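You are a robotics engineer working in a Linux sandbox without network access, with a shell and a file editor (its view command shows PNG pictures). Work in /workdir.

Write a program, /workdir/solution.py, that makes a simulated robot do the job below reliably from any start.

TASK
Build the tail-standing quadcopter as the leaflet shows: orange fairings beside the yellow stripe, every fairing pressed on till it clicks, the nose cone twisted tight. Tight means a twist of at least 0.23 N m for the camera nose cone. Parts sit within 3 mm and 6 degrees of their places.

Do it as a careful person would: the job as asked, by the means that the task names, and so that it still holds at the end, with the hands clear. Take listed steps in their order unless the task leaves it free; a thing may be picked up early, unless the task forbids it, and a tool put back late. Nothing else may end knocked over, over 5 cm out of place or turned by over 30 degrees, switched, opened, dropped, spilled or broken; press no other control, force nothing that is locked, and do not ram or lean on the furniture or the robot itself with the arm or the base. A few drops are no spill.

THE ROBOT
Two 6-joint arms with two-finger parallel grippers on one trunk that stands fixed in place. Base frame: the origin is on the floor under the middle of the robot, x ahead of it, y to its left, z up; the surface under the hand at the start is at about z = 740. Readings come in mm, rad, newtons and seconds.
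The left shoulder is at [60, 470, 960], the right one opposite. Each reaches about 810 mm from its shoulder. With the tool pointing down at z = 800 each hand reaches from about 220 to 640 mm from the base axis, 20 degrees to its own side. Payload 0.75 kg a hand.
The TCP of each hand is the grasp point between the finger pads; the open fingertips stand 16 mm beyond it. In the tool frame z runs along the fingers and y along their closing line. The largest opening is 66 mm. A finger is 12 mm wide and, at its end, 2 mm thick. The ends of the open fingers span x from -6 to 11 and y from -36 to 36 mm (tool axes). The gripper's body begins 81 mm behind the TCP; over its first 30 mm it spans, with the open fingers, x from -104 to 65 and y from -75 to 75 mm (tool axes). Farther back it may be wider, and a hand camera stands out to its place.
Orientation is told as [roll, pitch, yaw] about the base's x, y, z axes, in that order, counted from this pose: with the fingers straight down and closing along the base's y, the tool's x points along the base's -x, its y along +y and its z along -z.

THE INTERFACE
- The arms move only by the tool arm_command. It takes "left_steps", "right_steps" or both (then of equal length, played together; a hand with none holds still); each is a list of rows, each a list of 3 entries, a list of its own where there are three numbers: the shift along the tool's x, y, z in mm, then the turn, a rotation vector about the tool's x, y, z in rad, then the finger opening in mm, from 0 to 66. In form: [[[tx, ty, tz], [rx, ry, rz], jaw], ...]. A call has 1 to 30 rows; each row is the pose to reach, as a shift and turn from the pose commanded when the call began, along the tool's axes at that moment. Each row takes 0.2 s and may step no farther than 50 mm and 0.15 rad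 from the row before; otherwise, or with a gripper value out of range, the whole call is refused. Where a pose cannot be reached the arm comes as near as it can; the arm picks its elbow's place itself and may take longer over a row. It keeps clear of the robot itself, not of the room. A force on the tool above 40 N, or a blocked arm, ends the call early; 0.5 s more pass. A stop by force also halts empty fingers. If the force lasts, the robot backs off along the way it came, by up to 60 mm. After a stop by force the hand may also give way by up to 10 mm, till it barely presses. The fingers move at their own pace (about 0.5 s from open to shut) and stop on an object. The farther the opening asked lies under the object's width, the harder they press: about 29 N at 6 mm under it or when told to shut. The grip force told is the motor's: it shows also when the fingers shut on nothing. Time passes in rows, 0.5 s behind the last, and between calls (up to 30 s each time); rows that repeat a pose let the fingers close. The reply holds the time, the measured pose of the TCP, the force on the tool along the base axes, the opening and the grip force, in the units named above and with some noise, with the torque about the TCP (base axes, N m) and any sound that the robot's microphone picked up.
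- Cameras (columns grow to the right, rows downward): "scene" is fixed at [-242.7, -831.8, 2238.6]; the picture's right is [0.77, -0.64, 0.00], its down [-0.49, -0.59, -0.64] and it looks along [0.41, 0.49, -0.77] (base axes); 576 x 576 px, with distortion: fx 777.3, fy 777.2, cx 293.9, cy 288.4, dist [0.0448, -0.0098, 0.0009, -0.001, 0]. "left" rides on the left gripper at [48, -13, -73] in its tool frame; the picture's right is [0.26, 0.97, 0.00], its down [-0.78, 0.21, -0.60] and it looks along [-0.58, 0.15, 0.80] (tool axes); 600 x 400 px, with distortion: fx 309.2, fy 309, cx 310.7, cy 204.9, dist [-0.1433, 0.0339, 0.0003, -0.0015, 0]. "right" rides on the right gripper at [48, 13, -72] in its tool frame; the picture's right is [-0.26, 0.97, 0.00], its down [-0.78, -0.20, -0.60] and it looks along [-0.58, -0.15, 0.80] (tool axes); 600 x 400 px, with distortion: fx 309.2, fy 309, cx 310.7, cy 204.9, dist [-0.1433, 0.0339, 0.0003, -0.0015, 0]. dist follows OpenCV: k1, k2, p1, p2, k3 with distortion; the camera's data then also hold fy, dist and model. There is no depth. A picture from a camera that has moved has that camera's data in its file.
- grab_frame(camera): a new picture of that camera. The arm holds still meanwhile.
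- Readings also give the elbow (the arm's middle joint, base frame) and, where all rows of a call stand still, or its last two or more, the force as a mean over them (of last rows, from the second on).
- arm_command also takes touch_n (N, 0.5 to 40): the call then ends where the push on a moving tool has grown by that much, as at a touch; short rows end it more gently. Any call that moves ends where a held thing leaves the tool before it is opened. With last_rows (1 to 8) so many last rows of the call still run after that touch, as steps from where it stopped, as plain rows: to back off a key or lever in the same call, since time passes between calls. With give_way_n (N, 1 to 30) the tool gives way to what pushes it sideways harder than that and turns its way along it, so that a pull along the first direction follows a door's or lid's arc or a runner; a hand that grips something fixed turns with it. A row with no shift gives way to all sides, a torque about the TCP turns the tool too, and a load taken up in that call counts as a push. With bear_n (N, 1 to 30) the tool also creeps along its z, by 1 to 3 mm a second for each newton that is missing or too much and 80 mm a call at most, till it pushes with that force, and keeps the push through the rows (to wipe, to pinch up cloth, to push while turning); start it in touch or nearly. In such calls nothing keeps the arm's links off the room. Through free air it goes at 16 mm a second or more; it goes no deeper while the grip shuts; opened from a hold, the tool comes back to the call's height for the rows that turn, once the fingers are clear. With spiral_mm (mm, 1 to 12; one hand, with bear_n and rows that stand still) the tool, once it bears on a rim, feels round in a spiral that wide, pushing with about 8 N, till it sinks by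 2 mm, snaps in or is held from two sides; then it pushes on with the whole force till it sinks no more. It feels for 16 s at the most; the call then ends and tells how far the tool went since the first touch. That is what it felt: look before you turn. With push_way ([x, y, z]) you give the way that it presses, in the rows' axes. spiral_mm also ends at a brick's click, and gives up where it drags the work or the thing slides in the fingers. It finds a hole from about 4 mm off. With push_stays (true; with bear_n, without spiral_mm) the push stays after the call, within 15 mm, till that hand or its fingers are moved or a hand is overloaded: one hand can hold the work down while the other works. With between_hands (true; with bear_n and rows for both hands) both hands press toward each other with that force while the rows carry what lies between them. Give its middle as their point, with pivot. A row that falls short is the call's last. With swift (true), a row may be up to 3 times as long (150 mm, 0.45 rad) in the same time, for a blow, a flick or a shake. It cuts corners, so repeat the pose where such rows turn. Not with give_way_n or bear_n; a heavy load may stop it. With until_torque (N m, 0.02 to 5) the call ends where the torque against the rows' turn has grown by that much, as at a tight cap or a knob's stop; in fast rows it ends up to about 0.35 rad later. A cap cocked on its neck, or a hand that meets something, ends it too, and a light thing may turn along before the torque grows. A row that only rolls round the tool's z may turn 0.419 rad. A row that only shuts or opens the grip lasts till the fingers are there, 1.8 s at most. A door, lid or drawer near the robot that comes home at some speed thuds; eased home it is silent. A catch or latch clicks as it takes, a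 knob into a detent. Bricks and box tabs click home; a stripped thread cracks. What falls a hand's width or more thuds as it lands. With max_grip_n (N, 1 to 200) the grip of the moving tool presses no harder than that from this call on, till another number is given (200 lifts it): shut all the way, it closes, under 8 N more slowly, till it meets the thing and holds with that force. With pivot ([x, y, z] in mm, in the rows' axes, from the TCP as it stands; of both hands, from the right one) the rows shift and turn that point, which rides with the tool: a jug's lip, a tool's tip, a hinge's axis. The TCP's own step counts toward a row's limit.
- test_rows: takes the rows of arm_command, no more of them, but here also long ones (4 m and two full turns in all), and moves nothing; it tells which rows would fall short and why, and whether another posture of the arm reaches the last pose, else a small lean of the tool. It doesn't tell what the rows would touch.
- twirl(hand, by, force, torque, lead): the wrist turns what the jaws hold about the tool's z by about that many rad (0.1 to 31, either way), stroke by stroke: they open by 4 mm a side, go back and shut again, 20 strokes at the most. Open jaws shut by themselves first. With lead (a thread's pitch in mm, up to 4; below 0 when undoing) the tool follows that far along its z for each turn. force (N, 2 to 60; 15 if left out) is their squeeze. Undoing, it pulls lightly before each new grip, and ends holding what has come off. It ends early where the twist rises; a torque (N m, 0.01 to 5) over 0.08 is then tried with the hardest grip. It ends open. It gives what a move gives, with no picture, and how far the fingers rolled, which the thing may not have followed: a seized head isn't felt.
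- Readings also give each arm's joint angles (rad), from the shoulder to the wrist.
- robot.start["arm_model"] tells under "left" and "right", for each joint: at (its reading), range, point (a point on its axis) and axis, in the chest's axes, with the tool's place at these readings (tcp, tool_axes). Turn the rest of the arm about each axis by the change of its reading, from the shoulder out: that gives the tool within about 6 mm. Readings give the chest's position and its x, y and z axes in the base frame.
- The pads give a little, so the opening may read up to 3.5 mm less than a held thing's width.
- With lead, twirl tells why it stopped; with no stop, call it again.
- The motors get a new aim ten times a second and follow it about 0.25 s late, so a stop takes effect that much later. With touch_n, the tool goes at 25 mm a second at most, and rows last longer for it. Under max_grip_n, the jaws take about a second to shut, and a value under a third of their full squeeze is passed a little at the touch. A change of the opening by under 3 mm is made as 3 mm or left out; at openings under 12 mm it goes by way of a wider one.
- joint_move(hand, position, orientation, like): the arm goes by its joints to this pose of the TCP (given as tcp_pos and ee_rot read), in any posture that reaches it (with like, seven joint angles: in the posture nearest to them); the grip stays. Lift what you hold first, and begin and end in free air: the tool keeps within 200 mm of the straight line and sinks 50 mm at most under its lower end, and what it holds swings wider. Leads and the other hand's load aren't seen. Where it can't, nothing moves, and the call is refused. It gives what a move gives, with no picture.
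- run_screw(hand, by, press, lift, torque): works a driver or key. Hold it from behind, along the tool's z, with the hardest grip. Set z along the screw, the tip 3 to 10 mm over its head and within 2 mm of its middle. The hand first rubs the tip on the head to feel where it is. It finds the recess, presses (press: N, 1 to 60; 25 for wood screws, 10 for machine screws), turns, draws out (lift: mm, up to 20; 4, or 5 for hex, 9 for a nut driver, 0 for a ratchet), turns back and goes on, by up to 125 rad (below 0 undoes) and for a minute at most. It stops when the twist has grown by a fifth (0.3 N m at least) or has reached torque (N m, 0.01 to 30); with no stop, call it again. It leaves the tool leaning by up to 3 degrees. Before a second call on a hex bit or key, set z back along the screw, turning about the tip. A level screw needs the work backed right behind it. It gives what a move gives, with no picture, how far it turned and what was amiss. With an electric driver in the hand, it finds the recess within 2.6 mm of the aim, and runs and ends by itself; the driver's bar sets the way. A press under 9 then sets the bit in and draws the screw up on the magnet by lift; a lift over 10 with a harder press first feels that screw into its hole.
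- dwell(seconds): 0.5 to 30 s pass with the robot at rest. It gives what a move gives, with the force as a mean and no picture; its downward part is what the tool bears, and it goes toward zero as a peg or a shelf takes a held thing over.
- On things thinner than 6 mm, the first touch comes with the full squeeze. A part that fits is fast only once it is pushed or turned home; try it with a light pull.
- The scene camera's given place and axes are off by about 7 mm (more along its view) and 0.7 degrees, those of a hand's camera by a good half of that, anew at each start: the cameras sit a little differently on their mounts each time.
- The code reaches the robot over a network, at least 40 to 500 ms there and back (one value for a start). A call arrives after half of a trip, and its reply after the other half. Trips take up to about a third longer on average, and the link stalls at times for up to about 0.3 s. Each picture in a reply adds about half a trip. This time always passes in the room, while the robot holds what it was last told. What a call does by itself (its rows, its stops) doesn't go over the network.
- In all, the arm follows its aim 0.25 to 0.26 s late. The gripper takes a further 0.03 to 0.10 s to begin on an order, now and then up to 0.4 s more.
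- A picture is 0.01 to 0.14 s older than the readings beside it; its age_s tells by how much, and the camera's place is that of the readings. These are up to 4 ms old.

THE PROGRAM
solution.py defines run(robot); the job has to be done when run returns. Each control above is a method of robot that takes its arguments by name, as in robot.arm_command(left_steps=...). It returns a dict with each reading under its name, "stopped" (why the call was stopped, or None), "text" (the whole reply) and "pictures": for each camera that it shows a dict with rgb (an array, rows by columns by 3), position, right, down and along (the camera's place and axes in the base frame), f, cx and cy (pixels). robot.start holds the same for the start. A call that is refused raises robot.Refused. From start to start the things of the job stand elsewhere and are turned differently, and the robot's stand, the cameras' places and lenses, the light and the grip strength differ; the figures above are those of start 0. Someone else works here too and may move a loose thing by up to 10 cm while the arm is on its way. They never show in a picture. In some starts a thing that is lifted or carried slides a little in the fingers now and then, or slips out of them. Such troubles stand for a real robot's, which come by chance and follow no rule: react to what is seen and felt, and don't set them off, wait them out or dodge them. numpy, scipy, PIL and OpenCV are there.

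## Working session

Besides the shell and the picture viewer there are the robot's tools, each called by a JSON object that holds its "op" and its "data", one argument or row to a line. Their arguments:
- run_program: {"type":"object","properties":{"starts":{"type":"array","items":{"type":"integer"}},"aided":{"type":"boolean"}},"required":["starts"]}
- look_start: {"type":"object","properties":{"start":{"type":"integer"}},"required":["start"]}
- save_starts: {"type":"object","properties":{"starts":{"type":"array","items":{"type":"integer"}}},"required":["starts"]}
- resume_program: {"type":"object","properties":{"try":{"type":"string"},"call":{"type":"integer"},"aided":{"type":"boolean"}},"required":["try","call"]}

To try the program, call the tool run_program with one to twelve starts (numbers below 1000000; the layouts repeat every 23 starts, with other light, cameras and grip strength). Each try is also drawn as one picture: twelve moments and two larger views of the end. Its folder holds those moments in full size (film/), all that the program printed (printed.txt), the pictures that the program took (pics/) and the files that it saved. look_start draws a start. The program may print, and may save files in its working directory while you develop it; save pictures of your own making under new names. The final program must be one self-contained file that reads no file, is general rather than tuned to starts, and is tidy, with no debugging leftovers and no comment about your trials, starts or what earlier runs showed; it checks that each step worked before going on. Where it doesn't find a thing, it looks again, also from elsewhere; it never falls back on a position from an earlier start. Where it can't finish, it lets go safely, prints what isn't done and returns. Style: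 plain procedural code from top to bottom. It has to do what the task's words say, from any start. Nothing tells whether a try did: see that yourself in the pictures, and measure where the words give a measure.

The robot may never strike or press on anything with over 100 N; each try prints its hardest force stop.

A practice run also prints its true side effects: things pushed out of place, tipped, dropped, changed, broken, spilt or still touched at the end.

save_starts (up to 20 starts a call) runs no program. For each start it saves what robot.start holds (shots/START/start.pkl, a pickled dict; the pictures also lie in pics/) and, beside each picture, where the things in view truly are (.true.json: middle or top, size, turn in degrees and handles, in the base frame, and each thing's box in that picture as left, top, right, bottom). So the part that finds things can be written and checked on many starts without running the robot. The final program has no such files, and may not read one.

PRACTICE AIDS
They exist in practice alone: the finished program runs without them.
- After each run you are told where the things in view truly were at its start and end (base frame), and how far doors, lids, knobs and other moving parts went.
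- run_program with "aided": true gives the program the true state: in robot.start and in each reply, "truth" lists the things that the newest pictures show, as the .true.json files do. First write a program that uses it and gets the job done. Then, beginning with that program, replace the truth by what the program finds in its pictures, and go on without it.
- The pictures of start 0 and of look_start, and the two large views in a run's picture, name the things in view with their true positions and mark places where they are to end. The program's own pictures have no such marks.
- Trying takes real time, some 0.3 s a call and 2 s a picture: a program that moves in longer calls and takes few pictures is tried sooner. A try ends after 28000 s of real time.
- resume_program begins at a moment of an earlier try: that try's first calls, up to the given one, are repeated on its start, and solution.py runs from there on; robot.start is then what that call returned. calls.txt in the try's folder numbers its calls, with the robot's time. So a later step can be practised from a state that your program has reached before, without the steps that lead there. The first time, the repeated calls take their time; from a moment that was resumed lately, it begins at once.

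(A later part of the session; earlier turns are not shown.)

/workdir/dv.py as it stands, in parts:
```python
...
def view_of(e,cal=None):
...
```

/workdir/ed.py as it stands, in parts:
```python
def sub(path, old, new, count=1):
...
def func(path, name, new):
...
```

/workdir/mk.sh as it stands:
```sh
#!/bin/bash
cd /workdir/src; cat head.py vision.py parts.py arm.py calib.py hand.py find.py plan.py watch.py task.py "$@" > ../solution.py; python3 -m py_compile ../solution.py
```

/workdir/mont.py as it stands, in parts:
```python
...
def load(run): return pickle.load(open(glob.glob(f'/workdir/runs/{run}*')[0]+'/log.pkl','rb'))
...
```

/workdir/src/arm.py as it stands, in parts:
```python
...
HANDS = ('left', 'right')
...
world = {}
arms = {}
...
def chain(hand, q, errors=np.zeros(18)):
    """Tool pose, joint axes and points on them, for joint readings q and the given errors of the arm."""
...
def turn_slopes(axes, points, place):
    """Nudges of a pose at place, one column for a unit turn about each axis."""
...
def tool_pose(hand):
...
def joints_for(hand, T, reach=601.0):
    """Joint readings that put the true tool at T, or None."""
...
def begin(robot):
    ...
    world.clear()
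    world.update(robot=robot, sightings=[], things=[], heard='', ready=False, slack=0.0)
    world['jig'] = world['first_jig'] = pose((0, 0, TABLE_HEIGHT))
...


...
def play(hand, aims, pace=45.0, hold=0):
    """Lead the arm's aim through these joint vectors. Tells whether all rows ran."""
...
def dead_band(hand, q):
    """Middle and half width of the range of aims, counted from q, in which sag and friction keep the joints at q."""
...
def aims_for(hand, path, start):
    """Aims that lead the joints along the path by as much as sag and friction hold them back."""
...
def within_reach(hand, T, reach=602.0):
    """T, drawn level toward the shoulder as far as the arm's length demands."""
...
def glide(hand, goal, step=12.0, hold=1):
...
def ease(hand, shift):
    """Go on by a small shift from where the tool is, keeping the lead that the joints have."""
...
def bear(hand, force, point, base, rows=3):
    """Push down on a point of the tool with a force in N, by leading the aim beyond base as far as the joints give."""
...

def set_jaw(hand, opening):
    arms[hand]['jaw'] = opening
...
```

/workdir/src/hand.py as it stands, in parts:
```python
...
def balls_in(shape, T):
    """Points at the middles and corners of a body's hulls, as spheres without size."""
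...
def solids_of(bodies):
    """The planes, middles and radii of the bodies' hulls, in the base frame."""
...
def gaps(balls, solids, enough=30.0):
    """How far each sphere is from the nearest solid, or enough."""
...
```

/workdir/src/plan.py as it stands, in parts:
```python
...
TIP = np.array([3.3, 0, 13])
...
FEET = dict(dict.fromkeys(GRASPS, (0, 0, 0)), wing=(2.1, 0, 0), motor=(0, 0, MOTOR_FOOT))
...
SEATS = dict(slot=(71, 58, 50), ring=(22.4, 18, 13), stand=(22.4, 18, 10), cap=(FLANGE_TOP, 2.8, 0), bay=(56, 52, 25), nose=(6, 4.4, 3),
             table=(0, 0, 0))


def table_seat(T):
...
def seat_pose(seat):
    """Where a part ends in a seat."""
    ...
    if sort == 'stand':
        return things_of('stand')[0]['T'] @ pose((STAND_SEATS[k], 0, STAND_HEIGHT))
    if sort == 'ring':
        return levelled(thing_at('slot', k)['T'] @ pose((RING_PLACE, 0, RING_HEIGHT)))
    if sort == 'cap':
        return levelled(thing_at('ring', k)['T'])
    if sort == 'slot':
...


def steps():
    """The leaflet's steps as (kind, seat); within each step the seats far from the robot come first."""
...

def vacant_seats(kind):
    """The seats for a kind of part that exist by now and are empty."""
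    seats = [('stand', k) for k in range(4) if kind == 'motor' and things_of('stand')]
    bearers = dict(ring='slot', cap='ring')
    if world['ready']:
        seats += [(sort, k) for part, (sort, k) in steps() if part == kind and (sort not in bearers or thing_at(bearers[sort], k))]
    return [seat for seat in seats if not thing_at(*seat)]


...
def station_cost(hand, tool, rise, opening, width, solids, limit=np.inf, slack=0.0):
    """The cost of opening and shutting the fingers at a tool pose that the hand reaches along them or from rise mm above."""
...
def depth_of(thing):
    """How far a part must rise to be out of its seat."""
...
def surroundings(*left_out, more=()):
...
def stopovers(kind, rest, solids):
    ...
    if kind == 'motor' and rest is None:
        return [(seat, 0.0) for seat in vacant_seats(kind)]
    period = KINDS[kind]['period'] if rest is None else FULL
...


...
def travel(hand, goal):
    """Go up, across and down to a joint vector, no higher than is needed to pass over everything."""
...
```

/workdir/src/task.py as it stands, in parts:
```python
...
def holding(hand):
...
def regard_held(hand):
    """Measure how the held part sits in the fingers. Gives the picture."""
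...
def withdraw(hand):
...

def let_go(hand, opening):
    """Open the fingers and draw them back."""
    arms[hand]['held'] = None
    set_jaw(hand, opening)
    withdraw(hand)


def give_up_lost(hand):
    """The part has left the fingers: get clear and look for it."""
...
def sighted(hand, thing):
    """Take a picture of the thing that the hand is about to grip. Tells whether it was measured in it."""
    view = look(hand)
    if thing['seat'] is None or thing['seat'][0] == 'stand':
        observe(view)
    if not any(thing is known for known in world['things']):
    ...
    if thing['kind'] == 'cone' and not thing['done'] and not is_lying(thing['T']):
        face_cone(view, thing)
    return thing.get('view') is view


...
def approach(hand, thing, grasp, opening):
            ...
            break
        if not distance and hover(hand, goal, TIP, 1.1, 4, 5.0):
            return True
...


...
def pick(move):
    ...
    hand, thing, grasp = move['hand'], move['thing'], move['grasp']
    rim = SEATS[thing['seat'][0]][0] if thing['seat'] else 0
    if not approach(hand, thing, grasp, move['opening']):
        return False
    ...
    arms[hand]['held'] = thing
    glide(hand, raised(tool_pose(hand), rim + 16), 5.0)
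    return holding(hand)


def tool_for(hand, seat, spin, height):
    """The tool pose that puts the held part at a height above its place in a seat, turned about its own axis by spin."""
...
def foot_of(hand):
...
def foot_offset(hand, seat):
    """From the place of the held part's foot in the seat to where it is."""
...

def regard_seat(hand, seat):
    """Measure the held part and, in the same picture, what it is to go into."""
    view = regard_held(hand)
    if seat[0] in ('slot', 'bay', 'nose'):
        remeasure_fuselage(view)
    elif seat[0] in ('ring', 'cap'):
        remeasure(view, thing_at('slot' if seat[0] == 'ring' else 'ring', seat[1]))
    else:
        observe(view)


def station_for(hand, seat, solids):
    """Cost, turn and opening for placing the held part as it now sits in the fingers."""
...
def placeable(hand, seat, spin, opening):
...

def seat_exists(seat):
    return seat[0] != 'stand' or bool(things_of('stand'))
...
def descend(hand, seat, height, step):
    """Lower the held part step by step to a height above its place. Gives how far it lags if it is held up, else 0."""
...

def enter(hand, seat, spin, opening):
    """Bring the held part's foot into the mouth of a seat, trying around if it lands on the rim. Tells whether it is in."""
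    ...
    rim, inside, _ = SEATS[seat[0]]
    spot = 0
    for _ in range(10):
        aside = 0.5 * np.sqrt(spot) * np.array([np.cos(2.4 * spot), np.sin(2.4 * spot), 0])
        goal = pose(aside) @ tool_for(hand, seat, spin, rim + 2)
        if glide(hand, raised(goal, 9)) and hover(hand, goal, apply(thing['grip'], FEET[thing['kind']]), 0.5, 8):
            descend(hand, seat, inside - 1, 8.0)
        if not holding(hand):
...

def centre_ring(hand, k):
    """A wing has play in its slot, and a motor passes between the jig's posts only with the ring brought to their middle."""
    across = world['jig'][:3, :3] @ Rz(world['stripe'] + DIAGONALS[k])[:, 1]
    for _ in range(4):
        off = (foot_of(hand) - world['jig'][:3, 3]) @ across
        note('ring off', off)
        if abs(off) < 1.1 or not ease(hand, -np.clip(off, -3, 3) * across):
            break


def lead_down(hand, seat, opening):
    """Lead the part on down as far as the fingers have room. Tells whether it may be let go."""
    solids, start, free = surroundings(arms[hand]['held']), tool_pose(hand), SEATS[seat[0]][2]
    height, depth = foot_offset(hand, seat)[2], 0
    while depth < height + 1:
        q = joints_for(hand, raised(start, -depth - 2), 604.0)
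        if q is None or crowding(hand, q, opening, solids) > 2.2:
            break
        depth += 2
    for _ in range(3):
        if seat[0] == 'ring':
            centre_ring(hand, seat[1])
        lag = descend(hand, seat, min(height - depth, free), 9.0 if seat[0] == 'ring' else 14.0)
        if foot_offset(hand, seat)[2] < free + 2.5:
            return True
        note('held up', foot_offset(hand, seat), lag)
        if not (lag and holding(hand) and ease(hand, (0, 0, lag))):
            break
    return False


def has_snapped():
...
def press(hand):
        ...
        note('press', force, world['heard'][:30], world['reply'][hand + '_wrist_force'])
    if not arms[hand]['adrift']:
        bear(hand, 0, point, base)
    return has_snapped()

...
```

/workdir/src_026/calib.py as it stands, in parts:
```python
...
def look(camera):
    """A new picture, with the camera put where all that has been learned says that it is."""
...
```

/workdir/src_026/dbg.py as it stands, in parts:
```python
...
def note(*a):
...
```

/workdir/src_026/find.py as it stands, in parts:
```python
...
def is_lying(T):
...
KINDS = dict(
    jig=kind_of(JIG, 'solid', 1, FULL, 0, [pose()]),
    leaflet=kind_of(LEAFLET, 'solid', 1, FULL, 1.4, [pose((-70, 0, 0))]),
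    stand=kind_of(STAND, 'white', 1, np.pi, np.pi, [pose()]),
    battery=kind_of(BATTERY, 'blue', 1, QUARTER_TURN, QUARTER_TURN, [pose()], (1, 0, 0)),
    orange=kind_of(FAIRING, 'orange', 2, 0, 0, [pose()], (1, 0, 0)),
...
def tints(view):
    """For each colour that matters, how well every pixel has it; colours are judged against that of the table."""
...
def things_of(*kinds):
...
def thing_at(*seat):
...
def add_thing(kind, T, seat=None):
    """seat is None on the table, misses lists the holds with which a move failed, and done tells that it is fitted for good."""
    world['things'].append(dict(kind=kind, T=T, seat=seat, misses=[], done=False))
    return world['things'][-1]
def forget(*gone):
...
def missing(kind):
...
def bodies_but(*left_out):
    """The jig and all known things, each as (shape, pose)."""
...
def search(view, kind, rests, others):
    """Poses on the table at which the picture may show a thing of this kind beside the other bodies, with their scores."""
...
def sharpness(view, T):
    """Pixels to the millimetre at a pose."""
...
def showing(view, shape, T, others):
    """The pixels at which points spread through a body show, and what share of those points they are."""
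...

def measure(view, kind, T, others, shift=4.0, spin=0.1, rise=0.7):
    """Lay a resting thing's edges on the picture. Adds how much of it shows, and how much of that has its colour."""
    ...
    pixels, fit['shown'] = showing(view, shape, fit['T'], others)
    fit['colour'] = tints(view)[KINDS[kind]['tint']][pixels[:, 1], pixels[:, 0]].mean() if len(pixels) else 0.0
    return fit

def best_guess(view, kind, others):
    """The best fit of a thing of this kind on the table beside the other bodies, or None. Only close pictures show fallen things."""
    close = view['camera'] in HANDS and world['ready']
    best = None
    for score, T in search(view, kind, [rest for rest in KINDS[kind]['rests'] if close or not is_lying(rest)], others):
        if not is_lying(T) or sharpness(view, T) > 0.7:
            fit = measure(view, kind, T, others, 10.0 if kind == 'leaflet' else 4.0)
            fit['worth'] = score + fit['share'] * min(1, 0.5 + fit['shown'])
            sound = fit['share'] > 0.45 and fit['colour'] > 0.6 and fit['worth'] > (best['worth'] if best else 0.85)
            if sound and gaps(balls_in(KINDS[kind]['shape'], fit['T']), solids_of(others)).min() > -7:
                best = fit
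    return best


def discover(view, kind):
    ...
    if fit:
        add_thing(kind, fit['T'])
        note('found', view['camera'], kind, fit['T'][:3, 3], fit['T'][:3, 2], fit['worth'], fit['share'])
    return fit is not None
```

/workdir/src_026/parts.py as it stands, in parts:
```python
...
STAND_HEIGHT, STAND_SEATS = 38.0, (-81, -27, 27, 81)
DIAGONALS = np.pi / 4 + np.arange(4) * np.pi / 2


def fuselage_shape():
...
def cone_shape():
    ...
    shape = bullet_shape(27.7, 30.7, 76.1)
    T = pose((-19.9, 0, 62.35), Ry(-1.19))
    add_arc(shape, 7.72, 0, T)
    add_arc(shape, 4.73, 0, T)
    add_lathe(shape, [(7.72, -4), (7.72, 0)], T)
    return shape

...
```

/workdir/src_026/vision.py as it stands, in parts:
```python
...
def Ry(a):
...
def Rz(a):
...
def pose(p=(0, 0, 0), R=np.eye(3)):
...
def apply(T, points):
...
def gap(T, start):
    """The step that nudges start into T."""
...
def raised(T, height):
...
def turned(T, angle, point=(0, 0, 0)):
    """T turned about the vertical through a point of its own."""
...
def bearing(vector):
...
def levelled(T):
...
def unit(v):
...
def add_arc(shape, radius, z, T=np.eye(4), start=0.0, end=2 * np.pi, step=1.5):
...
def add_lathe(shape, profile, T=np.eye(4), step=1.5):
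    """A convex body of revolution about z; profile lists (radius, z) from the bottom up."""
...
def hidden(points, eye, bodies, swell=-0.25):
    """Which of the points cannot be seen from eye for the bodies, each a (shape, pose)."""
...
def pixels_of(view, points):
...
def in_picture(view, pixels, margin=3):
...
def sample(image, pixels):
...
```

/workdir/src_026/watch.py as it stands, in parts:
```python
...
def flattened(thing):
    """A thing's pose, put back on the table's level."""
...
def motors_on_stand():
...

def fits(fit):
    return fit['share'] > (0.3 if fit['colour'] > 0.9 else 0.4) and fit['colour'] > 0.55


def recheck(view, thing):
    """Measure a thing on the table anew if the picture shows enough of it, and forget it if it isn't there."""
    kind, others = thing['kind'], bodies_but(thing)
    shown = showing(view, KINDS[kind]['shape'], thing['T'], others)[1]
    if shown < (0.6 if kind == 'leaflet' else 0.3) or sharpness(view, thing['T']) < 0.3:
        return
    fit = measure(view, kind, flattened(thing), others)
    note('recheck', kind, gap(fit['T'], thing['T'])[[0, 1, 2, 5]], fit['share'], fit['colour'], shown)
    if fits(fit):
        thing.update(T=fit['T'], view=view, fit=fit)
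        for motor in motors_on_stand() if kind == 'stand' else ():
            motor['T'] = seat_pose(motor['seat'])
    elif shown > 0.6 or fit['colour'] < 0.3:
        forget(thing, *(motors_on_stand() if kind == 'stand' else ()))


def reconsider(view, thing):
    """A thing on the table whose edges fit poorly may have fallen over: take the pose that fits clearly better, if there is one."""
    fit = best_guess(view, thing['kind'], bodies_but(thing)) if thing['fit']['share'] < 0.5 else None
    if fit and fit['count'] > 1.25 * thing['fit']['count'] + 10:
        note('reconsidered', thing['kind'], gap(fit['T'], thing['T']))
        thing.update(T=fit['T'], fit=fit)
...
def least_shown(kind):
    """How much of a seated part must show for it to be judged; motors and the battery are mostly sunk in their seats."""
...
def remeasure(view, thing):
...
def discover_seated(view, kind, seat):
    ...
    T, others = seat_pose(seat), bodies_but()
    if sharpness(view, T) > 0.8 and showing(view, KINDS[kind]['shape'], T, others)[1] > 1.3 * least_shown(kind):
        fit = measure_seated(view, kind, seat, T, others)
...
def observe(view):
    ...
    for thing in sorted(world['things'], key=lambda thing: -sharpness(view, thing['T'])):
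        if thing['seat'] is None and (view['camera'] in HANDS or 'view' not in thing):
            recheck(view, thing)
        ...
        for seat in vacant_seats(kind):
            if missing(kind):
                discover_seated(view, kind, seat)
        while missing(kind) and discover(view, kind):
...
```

View /workdir/v/a.png

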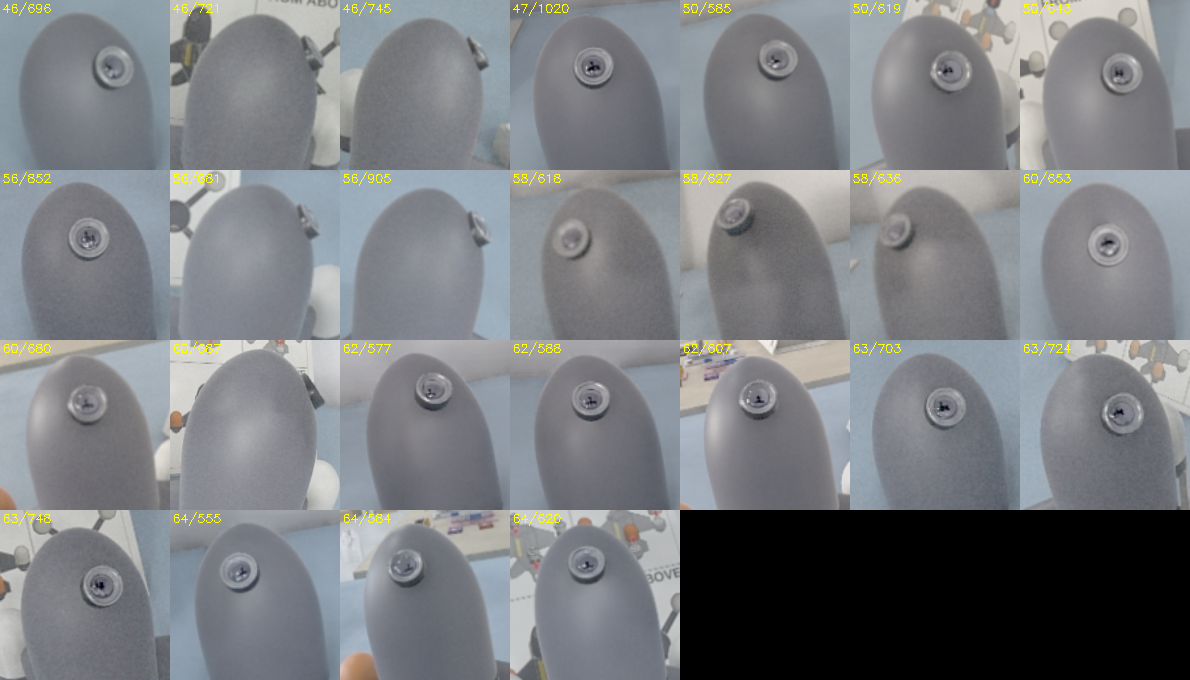

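```bash
cd /workdir && python3 - <<'EOF'
from ed import *
# ---- arm
func('arm.py', 'hover', '''
def hover(hand, goal, point, good, tries, rise=10.0):
    """Come down onto the goal over and over, each time allowing for the last miss, till a point of the tool misses it
    by so little that good(miss, tries so far) holds. Tells whether it came near.

    Every joint arrives moving, and the same way each time, so that its friction acts alike."""
    arm = arms[hand]
    q, over = joints_for(hand, goal, 604.0), joints_for(hand, within_reach(hand, raised(goal, rise), 604.0), 604.5)
    if q is None or over is None:
        return False
    tool, axes, points = chain(hand, q, arm['errors'])
    J = turn_slopes(axes, points, apply(tool, point))
    back = np.where(np.linalg.solve(J, np.eye(6)[2]) < 0, -1, 1) * np.maximum(np.abs(over - q), [0.005, 0.005, 0.006, 0.012, 0.012, 0.012])
    aims = aims_for(hand, [over] + [q + share * back for share in (1, 0.6, 0.35, 0.15, 0)], q)
    trim = np.zeros(6)
    for k in range(tries):
        if not play(hand, [aims[n] + trim for n in (0, 0, 1, 1, 2, 3, 4, 5)], hold=2):
            return False
        miss = apply(tool_pose(hand), point) - apply(goal, point)
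        if good(miss, k):
            break
        trim -= J[:3].T @ np.linalg.solve(J[:3] @ J[:3].T + 30.0 ** 2 * np.eye(3), np.clip(miss, -3, 3) * [0.6, 0.6, 0.4])
    note('hover', k + 1, miss)
    return np.hypot(*miss[:2]) < 3 and miss[2] < 6
''')
sub('arm.py', '''def set_jaw(hand, opening):''', '''def relax(hand):
    """Take back whatever lead or push the aim has, so that the tool stays where it is when the fingers open."""
    return play(hand, [arms[hand]['q'] + dead_band(hand, arms[hand]['q'])[0]], hold=1)


def set_jaw(hand, opening):''')
sub('arm.py', "ready=False, slack=0.0)", "ready=False, slack=0.0, entered=set())")
# ---- find
sub('find.py', '''def measure(view, kind, T, others, shift=4.0''', '''def clarity(view, T, shown):
    """How well a picture tells a thing's place on the table: from near, from above and unhidden."""
    return sharpness(view, T) * unit(view['T'][:3, 3] - T[:3, 3])[2] * shown


def colour_share(view, kind, pixels):
    return tints(view)[KINDS[kind]['tint']][pixels[:, 1], pixels[:, 0]].mean() if len(pixels) else 0.0


def measure(view, kind, T, others, shift=4.0''')
sub('find.py', "fit['colour'] = tints(view)[KINDS[kind]['tint']][pixels[:, 1], pixels[:, 0]].mean() if len(pixels) else 0.0", "fit['colour'] = colour_share(view, kind, pixels)")
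sub('find.py', '''misses lists the holds with which a move failed, and done tells that it is fitted for good."""
    world['things'].append(dict(kind=kind, T=T, seat=seat, misses=[], done=False))''', '''misses lists the holds with which a move failed, done tells that it is fitted for good,
    and clarity is that of the picture in which it was last measured."""
    world['things'].append(dict(kind=kind, T=T, seat=seat, misses=[], done=False, clarity=0.0))''')
func('find.py', 'best_guess', '''
def best_guess(view, kind, others):
    """The best fit of a thing of this kind on the table beside the other bodies, or None. Only close pictures show fallen things."""
    close = view['camera'] in HANDS and world['ready']
    best = None
    for score, T in search(view, kind, [rest for rest in KINDS[kind]['rests'] if close or not is_lying(rest)], others):
        if not is_lying(T) or clarity(view, T, 1.0) > 0.5:
            fit = measure(view, kind, T, others, 10.0 if kind == 'leaflet' else 4.0)
            fit['worth'] = score + fit['share'] * min(1, 0.5 + fit['shown']) - 0.15 * (is_lying(T) and kind != 'motor')
            sound = fit['share'] > 0.45 and fit['colour'] > 0.55 and fit['worth'] > (best['worth'] if best else 0.85)
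            if sound and gaps(balls_in(KINDS[kind]['shape'], fit['T']), solids_of(others)).min() > -7:
                best = fit
    return best
''')
sub('find.py', """        add_thing(kind, fit['T'])
""", """        add_thing(kind, fit['T']).update(view=view, fit=fit, clarity=0.5 * clarity(view, fit['T'], fit['shown']))
""")
# ---- watch
func('watch.py', 'fits', '''
def fits(fit):
    return fit['share'] > 0.3 and fit['colour'] > 0.4 and fit['share'] + fit['colour'] > 1.05
''')
func('watch.py', 'recheck', '''
def recheck(view, thing):
    """Measure a thing on the table anew if the picture is clear enough for that, and forget it if it isn't there."""
    kind, others = thing['kind'], bodies_but(thing)
    pixels, shown = showing(view, KINDS[kind]['shape'], thing['T'], others)
    if shown < (0.6 if kind == 'leaflet' else 0.3) or sharpness(view, thing['T']) < 0.3:
        return
    clear = clarity(view, thing['T'], shown)
    gone = shown > 0.5 and colour_share(view, kind, pixels) < 0.2
    if clear > 0.6 * min(thing['clarity'], 1.0):
        fit = measure(view, kind, flattened(thing), others)
        note('recheck', kind, gap(fit['T'], thing['T'])[[0, 1, 2, 5]], clear, fit['share'], fit['colour'], shown)
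        gone = not fits(fit) and (gone or (clear > 0.3 and (shown > 0.6 or fit['colour'] < 0.3)))
        if fits(fit):
            thing.update(T=fit['T'], view=view, fit=fit, clarity=clear)
            for motor in motors_on_stand() if kind == 'stand' else ():
                motor['T'] = seat_pose(motor['seat'])
    if gone:
        note('gone', kind, thing['T'][:3, 3], clear)
        forget(thing, *(motors_on_stand() if kind == 'stand' else ()))
''')
sub('watch.py', "if thing['fit']['share'] < 0.5 else None", "if thing['fit']['share'] < 0.6 else None")
func('watch.py', 'face_cone', '''
def lens_roughness(view, T, others):
    """The mean contrast in the picture where the lens of a cone at T would be, or nan where it can't be seen face on."""
    lens = T @ LENS
    points = apply(lens, [(r * np.cos(a), r * np.sin(a), 0.3) for r in (2, 4, 6) for a in np.arange(12) * np.pi / 6])
    pixels = pixels_of(view, points)
    seen = in_picture(view, pixels) & ~hidden(points, view['T'][:3, 3], others)
    if unit(view['T'][:3, 3] - lens[:3, 3]) @ lens[:3, 2] < 0.45 or seen.mean() < 0.8:
        return np.nan
    step = max(1.0, 0.7 * sharpness(view, lens))
    left, right, up, down = (sample(view['tone'], pixels[None, seen] + step * np.array(way)).mean(2) for way in ((-1, 0), (1, 0), (0, -1), (0, 1)))
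    return np.hypot(right - left, down - up).mean()


def face_cone(view, cone):
    """Only its lens, the one rough spot on the smooth dome, tells how the cone is turned. Tells whether it was seen face on."""
    others = bodies_but(cone)
    poses = [turned(cone['T'], angle) for angle in np.arange(48) * np.pi / 24]
    rough = np.array([lens_roughness(view, T, others) for T in poses])
    seen = np.isfinite(rough).sum() > 7 and np.nanmax(rough) > 2.5 * np.nanpercentile(rough, 25)
    note('lens', seen, np.isfinite(rough).sum(), np.nan_to_num(rough).argmax() * 7.5)
    if seen:
        cone['T'] = measure(view, 'cone', poses[np.nanargmax(rough)], others, 0.5, 0.15)['T']
    elif np.isfinite(rough[0]):
        trials = [measure(view, 'cone', T, others, 0.5, 0.15) for T, value in zip(poses[::2], rough[::2]) if np.isnan(value)]
        cone['T'] = max(trials, key=lambda fit: fit['count'] * (1.4 - 0.4 / max(fit['share'], 0.01)))['T']
    return seen
''')
sub('parts.py', "DIAGONALS = np.pi / 4 + np.arange(4) * np.pi / 2\n", "DIAGONALS = np.pi / 4 + np.arange(4) * np.pi / 2\nLENS = pose((-19.9, 0, 62.35), Ry(-1.19))\n")
sub('parts.py', """    T = pose((-19.9, 0, 62.35), Ry(-1.19))
    add_arc(shape, 7.72, 0, T)
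    add_arc(shape, 4.73, 0, T)
    add_lathe(shape, [(7.72, -4), (7.72, 0)], T)
""", """    add_arc(shape, 7.72, 0, LENS)
    add_arc(shape, 4.73, 0, LENS)
    add_lathe(shape, [(7.72, -4), (7.72, 0)], LENS)
""")
sub('watch.py', """            if missing(kind):
                discover_seated""", """            if missing(kind) and (seat[0] == 'stand' or seat in world['entered']):
                discover_seated""")
sub('watch.py', "showing(view, KINDS[kind]['shape'], T, others)[1] > 1.3 * least_shown(kind)", "showing(view, KINDS[kind]['shape'], T, others)[1] > 1.6 * least_shown(kind)")
sub('watch.py', "(view['camera'] in HANDS or 'view' not in thing)", "(view['camera'] in HANDS or thing['clarity'] < 0.3)")
# ---- task
func('task.py', 'let_go', '''
def let_go(hand, opening):
    """Open the fingers and draw them back."""
    relax(hand)
    arms[hand]['held'] = None
    set_jaw(hand, opening)
    withdraw(hand)
''')
sub('task.py', """    view = look(hand)
    if thing['seat'] is None or""", """    view = look(hand)
    thing['clarity'] = 0.0
    if thing['seat'] is None or""")
sub('task.py', "hover(hand, goal, TIP, 1.1, 4, 5.0)", "hover(hand, goal, TIP, lambda miss, k: np.abs(miss).max() < 1.1 + 0.2 * k, 5, 5.0)")
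sub('task.py', "    rim = SEATS[thing['seat'][0]][0] if thing['seat'] else 0\n", "    depth = depth_of(thing)\n")
sub('task.py', "raised(tool_pose(hand), rim + 16)", "raised(tool_pose(hand), depth + 16)")
func('task.py', 'regard_seat', '''
def regard_seat(hand, seat):
    """Measure the held part and, in the same picture, what it is to go into. Gives the picture."""
    view = regard_held(hand)
    if seat[0] in ('slot', 'bay', 'nose'):
        remeasure_fuselage(view)
    elif seat[0] in BEARERS:
        remeasure(view, bearer_of(seat))
    else:
        observe(view)
    return view
''')
func('task.py', 'seat_exists', '')
sub('task.py', """        regard_seat(hand, seat)
        if not seat_exists(seat):
            return None
        if placeable(hand, seat, spin, opening):
            return spin, opening
""", """        view, bearer = regard_seat(hand, seat), bearer_of(seat)
        doubted = seat[0] == 'cap' and bearer.get('view') is not view
        if doubted and inspect(hand, bearer, view) is None:
            note('NO BEARER')
            forget(bearer)
        if not seat_exists(seat):
            return None
        if doubted and not travel(hand, q):
            return None
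        if placeable(hand, seat, spin, opening):
            return spin, opening
""")
sub('plan.py', '''def vacant_seats(kind):
    """The seats for a kind of part that exist by now and are empty."""
    seats = [('stand', k) for k in range(4) if kind == 'motor' and things_of('stand')]
    bearers = dict(ring='slot', cap='ring')
    if world['ready']:
        seats += [(sort, k) for part, (sort, k) in steps() if part == kind and (sort not in bearers or thing_at(bearers[sort], k))]
    return [seat for seat in seats if not thing_at(*seat)]
''', '''def bearer_of(seat):
    """The thing that a seat is part of, unless that is the fuselage or the table."""
    if seat[0] == 'stand':
        return next(iter(things_of('stand')), None)
    return thing_at(BEARERS[seat[0]], seat[1]) if seat[0] in BEARERS else None


def seat_exists(seat):
    return bearer_of(seat) is not None or seat[0] not in ('stand', *BEARERS)


def vacant_seats(kind):
    """The seats for a kind of part that exist by now and are empty."""
    seats = [('stand', k) for k in range(4) if kind == 'motor']
    seats += [seat for part, seat in steps() if part == kind] if world['ready'] else []
    return [seat for seat in seats if seat_exists(seat) and not thing_at(*seat)]
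''')
sub('plan.py', """             table=(0, 0, 0))
""", """             table=(0, 0, 0))
BEARERS = dict(ring='slot', cap='ring')
""")
sub('plan.py', "things_of('stand')[0]['T'] @", "bearer_of(seat)['T'] @")
sub('plan.py', "levelled(thing_at('slot', k)['T'] @", "levelled(bearer_of(seat)['T'] @")
sub('plan.py', "levelled(thing_at('ring', k)['T'])", "levelled(bearer_of(seat)['T'])")
sub('plan.py', "return [(seat, 0.0) for seat in vacant_seats(kind)]", "return [(seat, 0.0) for seat in vacant_seats(kind) if seat[0] == 'stand']")
sub('task.py', """        goal = pose(aside) @ tool_for(hand, seat, spin, rim + 2)
        if glide(hand, raised(goal, 9)) and hover(hand, goal, apply(thing['grip'], FEET[thing['kind']]), 0.5, 8):
""", """        goal = pose(aside) @ tool_for(hand, seat, spin, rim + 3)
        if glide(hand, raised(goal, 9)) and hover(hand, goal, apply(thing['grip'], FEET[thing['kind']]), lined_up, 8):
""")
sub('task.py', '''def enter(hand, seat, spin, opening):''', '''def lined_up(miss, tries):
    """Whether a foot that hovers over a seat is well aimed at it, or has dipped into it already."""
    return miss[2] < -5 or (np.hypot(*miss[:2]) < 0.45 + 0.06 * tries and miss[2] < 3)


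def enter(hand, seat, spin, opening):''')
sub('task.py', """    spot = 0
    for _ in range(10):""", """    spot = 0
    world['entered'].add(seat)
    for _ in range(10):""")
func('task.py', 'centre_ring', '''
def centre_ring(hand, k):
    """A wing has play in its slot, and a motor passes between the jig's posts only with the ring brought to their middle."""
    across = world['jig'][:3, :3] @ Rz(world['stripe'] + DIAGONALS[k])[:, 1]
    for _ in range(6):
        off = (foot_of(hand) - world['jig'][:3, 3]) @ across
        note('ring off', off)
        if abs(off) < 1.3 or not ease(hand, -np.clip(off, -3, 3) * across):
            break
        regard_held(hand)
''')
func('task.py', 'lead_down', '''
def lead_down(hand, seat, opening):
    """Lead the part on down, a wing or the battery as far as the fingers have good room. Tells whether it may be let go."""
    arm, free = arms[hand], SEATS[seat[0]][2]
    solids, home = surroundings(arm['held']), raised(tool_pose(hand), -foot_offset(hand, seat)[2])
    height = free
    if seat[0] in ('slot', 'bay'):
        limit = station_cost(hand, raised(home, free), 0, opening, arm['width'], solids) + 0.5
        while height > 4 and station_cost(hand, raised(home, height - 8), 0, opening, arm['width'], solids) < limit:
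            height -= 4
    for _ in range(3):
        if seat[0] == 'ring':
            centre_ring(hand, seat[1])
        lag = descend(hand, seat, height, 12.0)
        if foot_offset(hand, seat)[2] < free + 2.5:
            return True
        note('held up', foot_offset(hand, seat), lag)
        if not (lag and holding(hand) and ease(hand, (0, 0, lag))):
            break
    return False
''')
sub('task.py', """    if not arms[hand]['adrift']:
        bear(hand, 0, point, base)
    return has_snapped()""", """    relax(hand)
    return has_snapped()""")
EOF
cat > m6.py <<'EOF'
from dv import *
keep=pickle.load(open('/tmp/cones.pkl','rb')); LL={}
for run,n in keep:
    if run not in LL: LL={run:load(run)}; print('\n'+run[9:],end=': ')
    e=[e for e in LL[run] if e['n']==n][0]; v=view_of(e); t=things_of('cone')[0]; o=bodies_but(t)
    t['T']=measure(v,'cone',t['T'],o,1.0,0.1)['T']
    r=np.array([lens_roughness(v,turned(t['T'],a),o) for a in np.arange(48)*np.pi/24]); y0=bearing(t['T'][:3,0])
    s=face_cone(v,t)
    print('%d %s%.1f/%d %.0f>%.0f'%(n,'*' if s else '',np.nanmax(r)/np.nanpercentile(r,25) if np.isfinite(r).any() else 0,np.isfinite(r).sum(),np.degrees(y0),np.degrees(bearing(t['T'][:3,0]))),end=' | ')
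EOF
python3 m6.py 2>&1 | cut -c1-330
```

```text
46: 696 *13.0/17 13>13 | 698 *12.3/15 14>13 | 716 *5.7/17 90>90 | 721 2.2/17 88>88 | 723 *5.7/16 87>-71 | 745 *2.6/17 28>-141 | 749 *24.4/17 29>32 | 751 *25.1/16 29>21 | 766 *18.0/17 -6>7 | 
47: 1020 *8.8/16 25>25 | 1022 *4.0/15 25>32 | 1027 *10.1/16 25>16 | 
50: 585 *12.0/16 5>-4 | 587 *5.5/15 4>4 | 616 *4.1/17 91>79 | 619 *3.8/17 91>86 | 621 *5.1/16 89>127 | 643 *7.6/17 29>20 | 645 *32.8/17 30>38 | 647 *21.4/15 29>22 | 664 *21.2/17 -1>1 | 
56: 852 *6.8/17 -4>-13 | 854 *5.3/15 -4>-9 | 876 *5.0/17 89>89 | 881 *2.7/17 91>53 | 883 *5.7/16 95>-64 | 905 *6.1/17 37>1 | 907 *10.9/17 38>29 | 909 *9.0/15 37>20 | 925 *10.8/17 -1>-16 | 
58: 618 *6.0/17 -12>-3 | 620 *4.6/15 -11>-2 | 625 *5.2/16 -13>-12 | 627 *3.3/14 -14>-38 | 632 *5.0/16 -12>-3 | 636 *6.0/16 166>-12 | 640 *8.1/16 -12>-11 | 642 *6.1/15 -9>-12 | 647 *5.8/17 -13>-3 | 651 *7.2/16 -12>-11 | 653 *5.0/15 -11>-20 | 658 *5.1/16 -12>-5 | 660 *4.0/15 -11>59 | 
60: 653 *11.8/17 -3>-30 | 657 *8.4/17 -30>-30 | 659 *3.0/15 -30>-23 | 680 *2.6/17 90>74 | 685 *3.2/17 91>51 | 687 *4.7/16 92>-65 | 709 *4.5/17 38>4 | 711 *8.9/16 31>24 | 713 *9.9/15 32>30 | 727 *13.3/17 1>0 | 
62: 577 *6.6/16 24>15 | 579 *5.8/14 24>54 | 584 *7.6/16 24>24 | 588 *7.0/16 25>33 | 590 *3.0/14 25>29 | 607 *2.7/17 93>77 | 610 *2.9/17 93>88 | 612 *3.6/15 93>93 | 634 *7.3/17 34>29 | 637 *9.2/17 30>20 | 639 *10.8/16 28>22 | 660 *15.5/16 -11>-11 | 
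63: 703 *6.3/17 28>19 | 705 *5.4/16 28>19 | 721 *5.4/16 90>81 | 724 *6.1/17 90>86 | 726 *5.2/16 89>81 | 748 *6.9/17 29>20 | 750 *15.7/17 31>20 | 752 *18.4/15 31>21 | 773 *14.3/17 -10>1 | 
64: 555 *9.5/16 -9>1 | 557 2.5/15 -8>137 | 581 *4.2/16 88>87 | 584 *3.5/17 -170>91 | 586 *3.3/15 -167>88 | 620 *4.9/16 89>5 | 623 *10.6/17 -5>-5 | 625 *5.5/15 -4>-9 | 653 *4.2/16 90>75 | 657 *3.3/18 91>-71 | 659 *4.7/16 96>-66 | 681 *3.7/17 38>-131 | 683 *10.7/17 29>14 | 685 *10.3/16 27>21 | 705 *14.2/17 -12>-1 | 
```

```bash
cd /workdir && ls && wc -l src/*.py && cat mk.sh
```

```text
__pycache__
c1.py
calib.py
crop.py
dev.py
dv.py
ed.py
fitdims.py
g1.py
g2.py
g3.py
g4.py
h1.py
jig.pkl
jig2.pkl
jl.py
jq.py
k1.pkl
k1.py
k1.txt
k2.py
k3.py
k4.py
k5.pkl
k5.py
k6.py
m1.py
m2.py
m3.py
m4.py
m5.py
m6.py
masks0.pkl
mk.sh
mont.py
nt.sh
ov.py
p1.py
p1a.txt
p1all.txt
p1b.txt
p2.py
p3.py
p4.py
p5.py
p6.py
p7.py
pics
r1.py
r2.py
r3.py
r4.py
r5.pkl
r5.py
runs
s1.py
s2.py
s3.py
s4.py
s5.py
shots
sl.py
solution.py
src
src_025
src_026
start0
t1.py
t2.py
t3.py
t30.py
t31.py
t4.py
t5.py
t6.py
t7.py
t7b.py
tr.py
v
v1.py
v2.py
v3.py
v4.py
v5.py
w1.py
w2.py
   258 src/arm.py
    84 src/arm0.py
    96 src/calib.py
    65 src/dbg.py
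    13 src/e1.py
    21 src/e10.py
    30 src/e11.py
    28 src/e12.py
    29 src/e13.py
    27 src/e14.py
    21 src/e15.py
    43 src/e16.py
    18 src/e17.py
    20 src/e18.py
    25 src/e19.py
    40 src/e2.py
    39 src/e20.py
     5 src/e21.py
     9 src/e22.py
     8 src/e23.py
    36 src/e3.py
    18 src/e30.py
    39 src/e31.py
    36 src/e32.py
     9 src/e4.py
    54 src/e8.py
    52 src/e9.py
   239 src/find.py
    15 src/full.py
    74 src/hand.py
     8 src/head.py
   129 src/parts.py
   360 src/plan.py
   496 src/task.py
   358 src/vision.py
   305 src/watch.py
    37 src/x_base.py
    41 src/x_exp.py
    56 src/x_kin.py
  3241 total
#!/bin/bash
cd /workdir/src; cat head.py vision.py parts.py arm.py calib.py hand.py find.py plan.py watch.py task.py "$@" > ../solution.py; python3 -m py_compile ../solution.py
```

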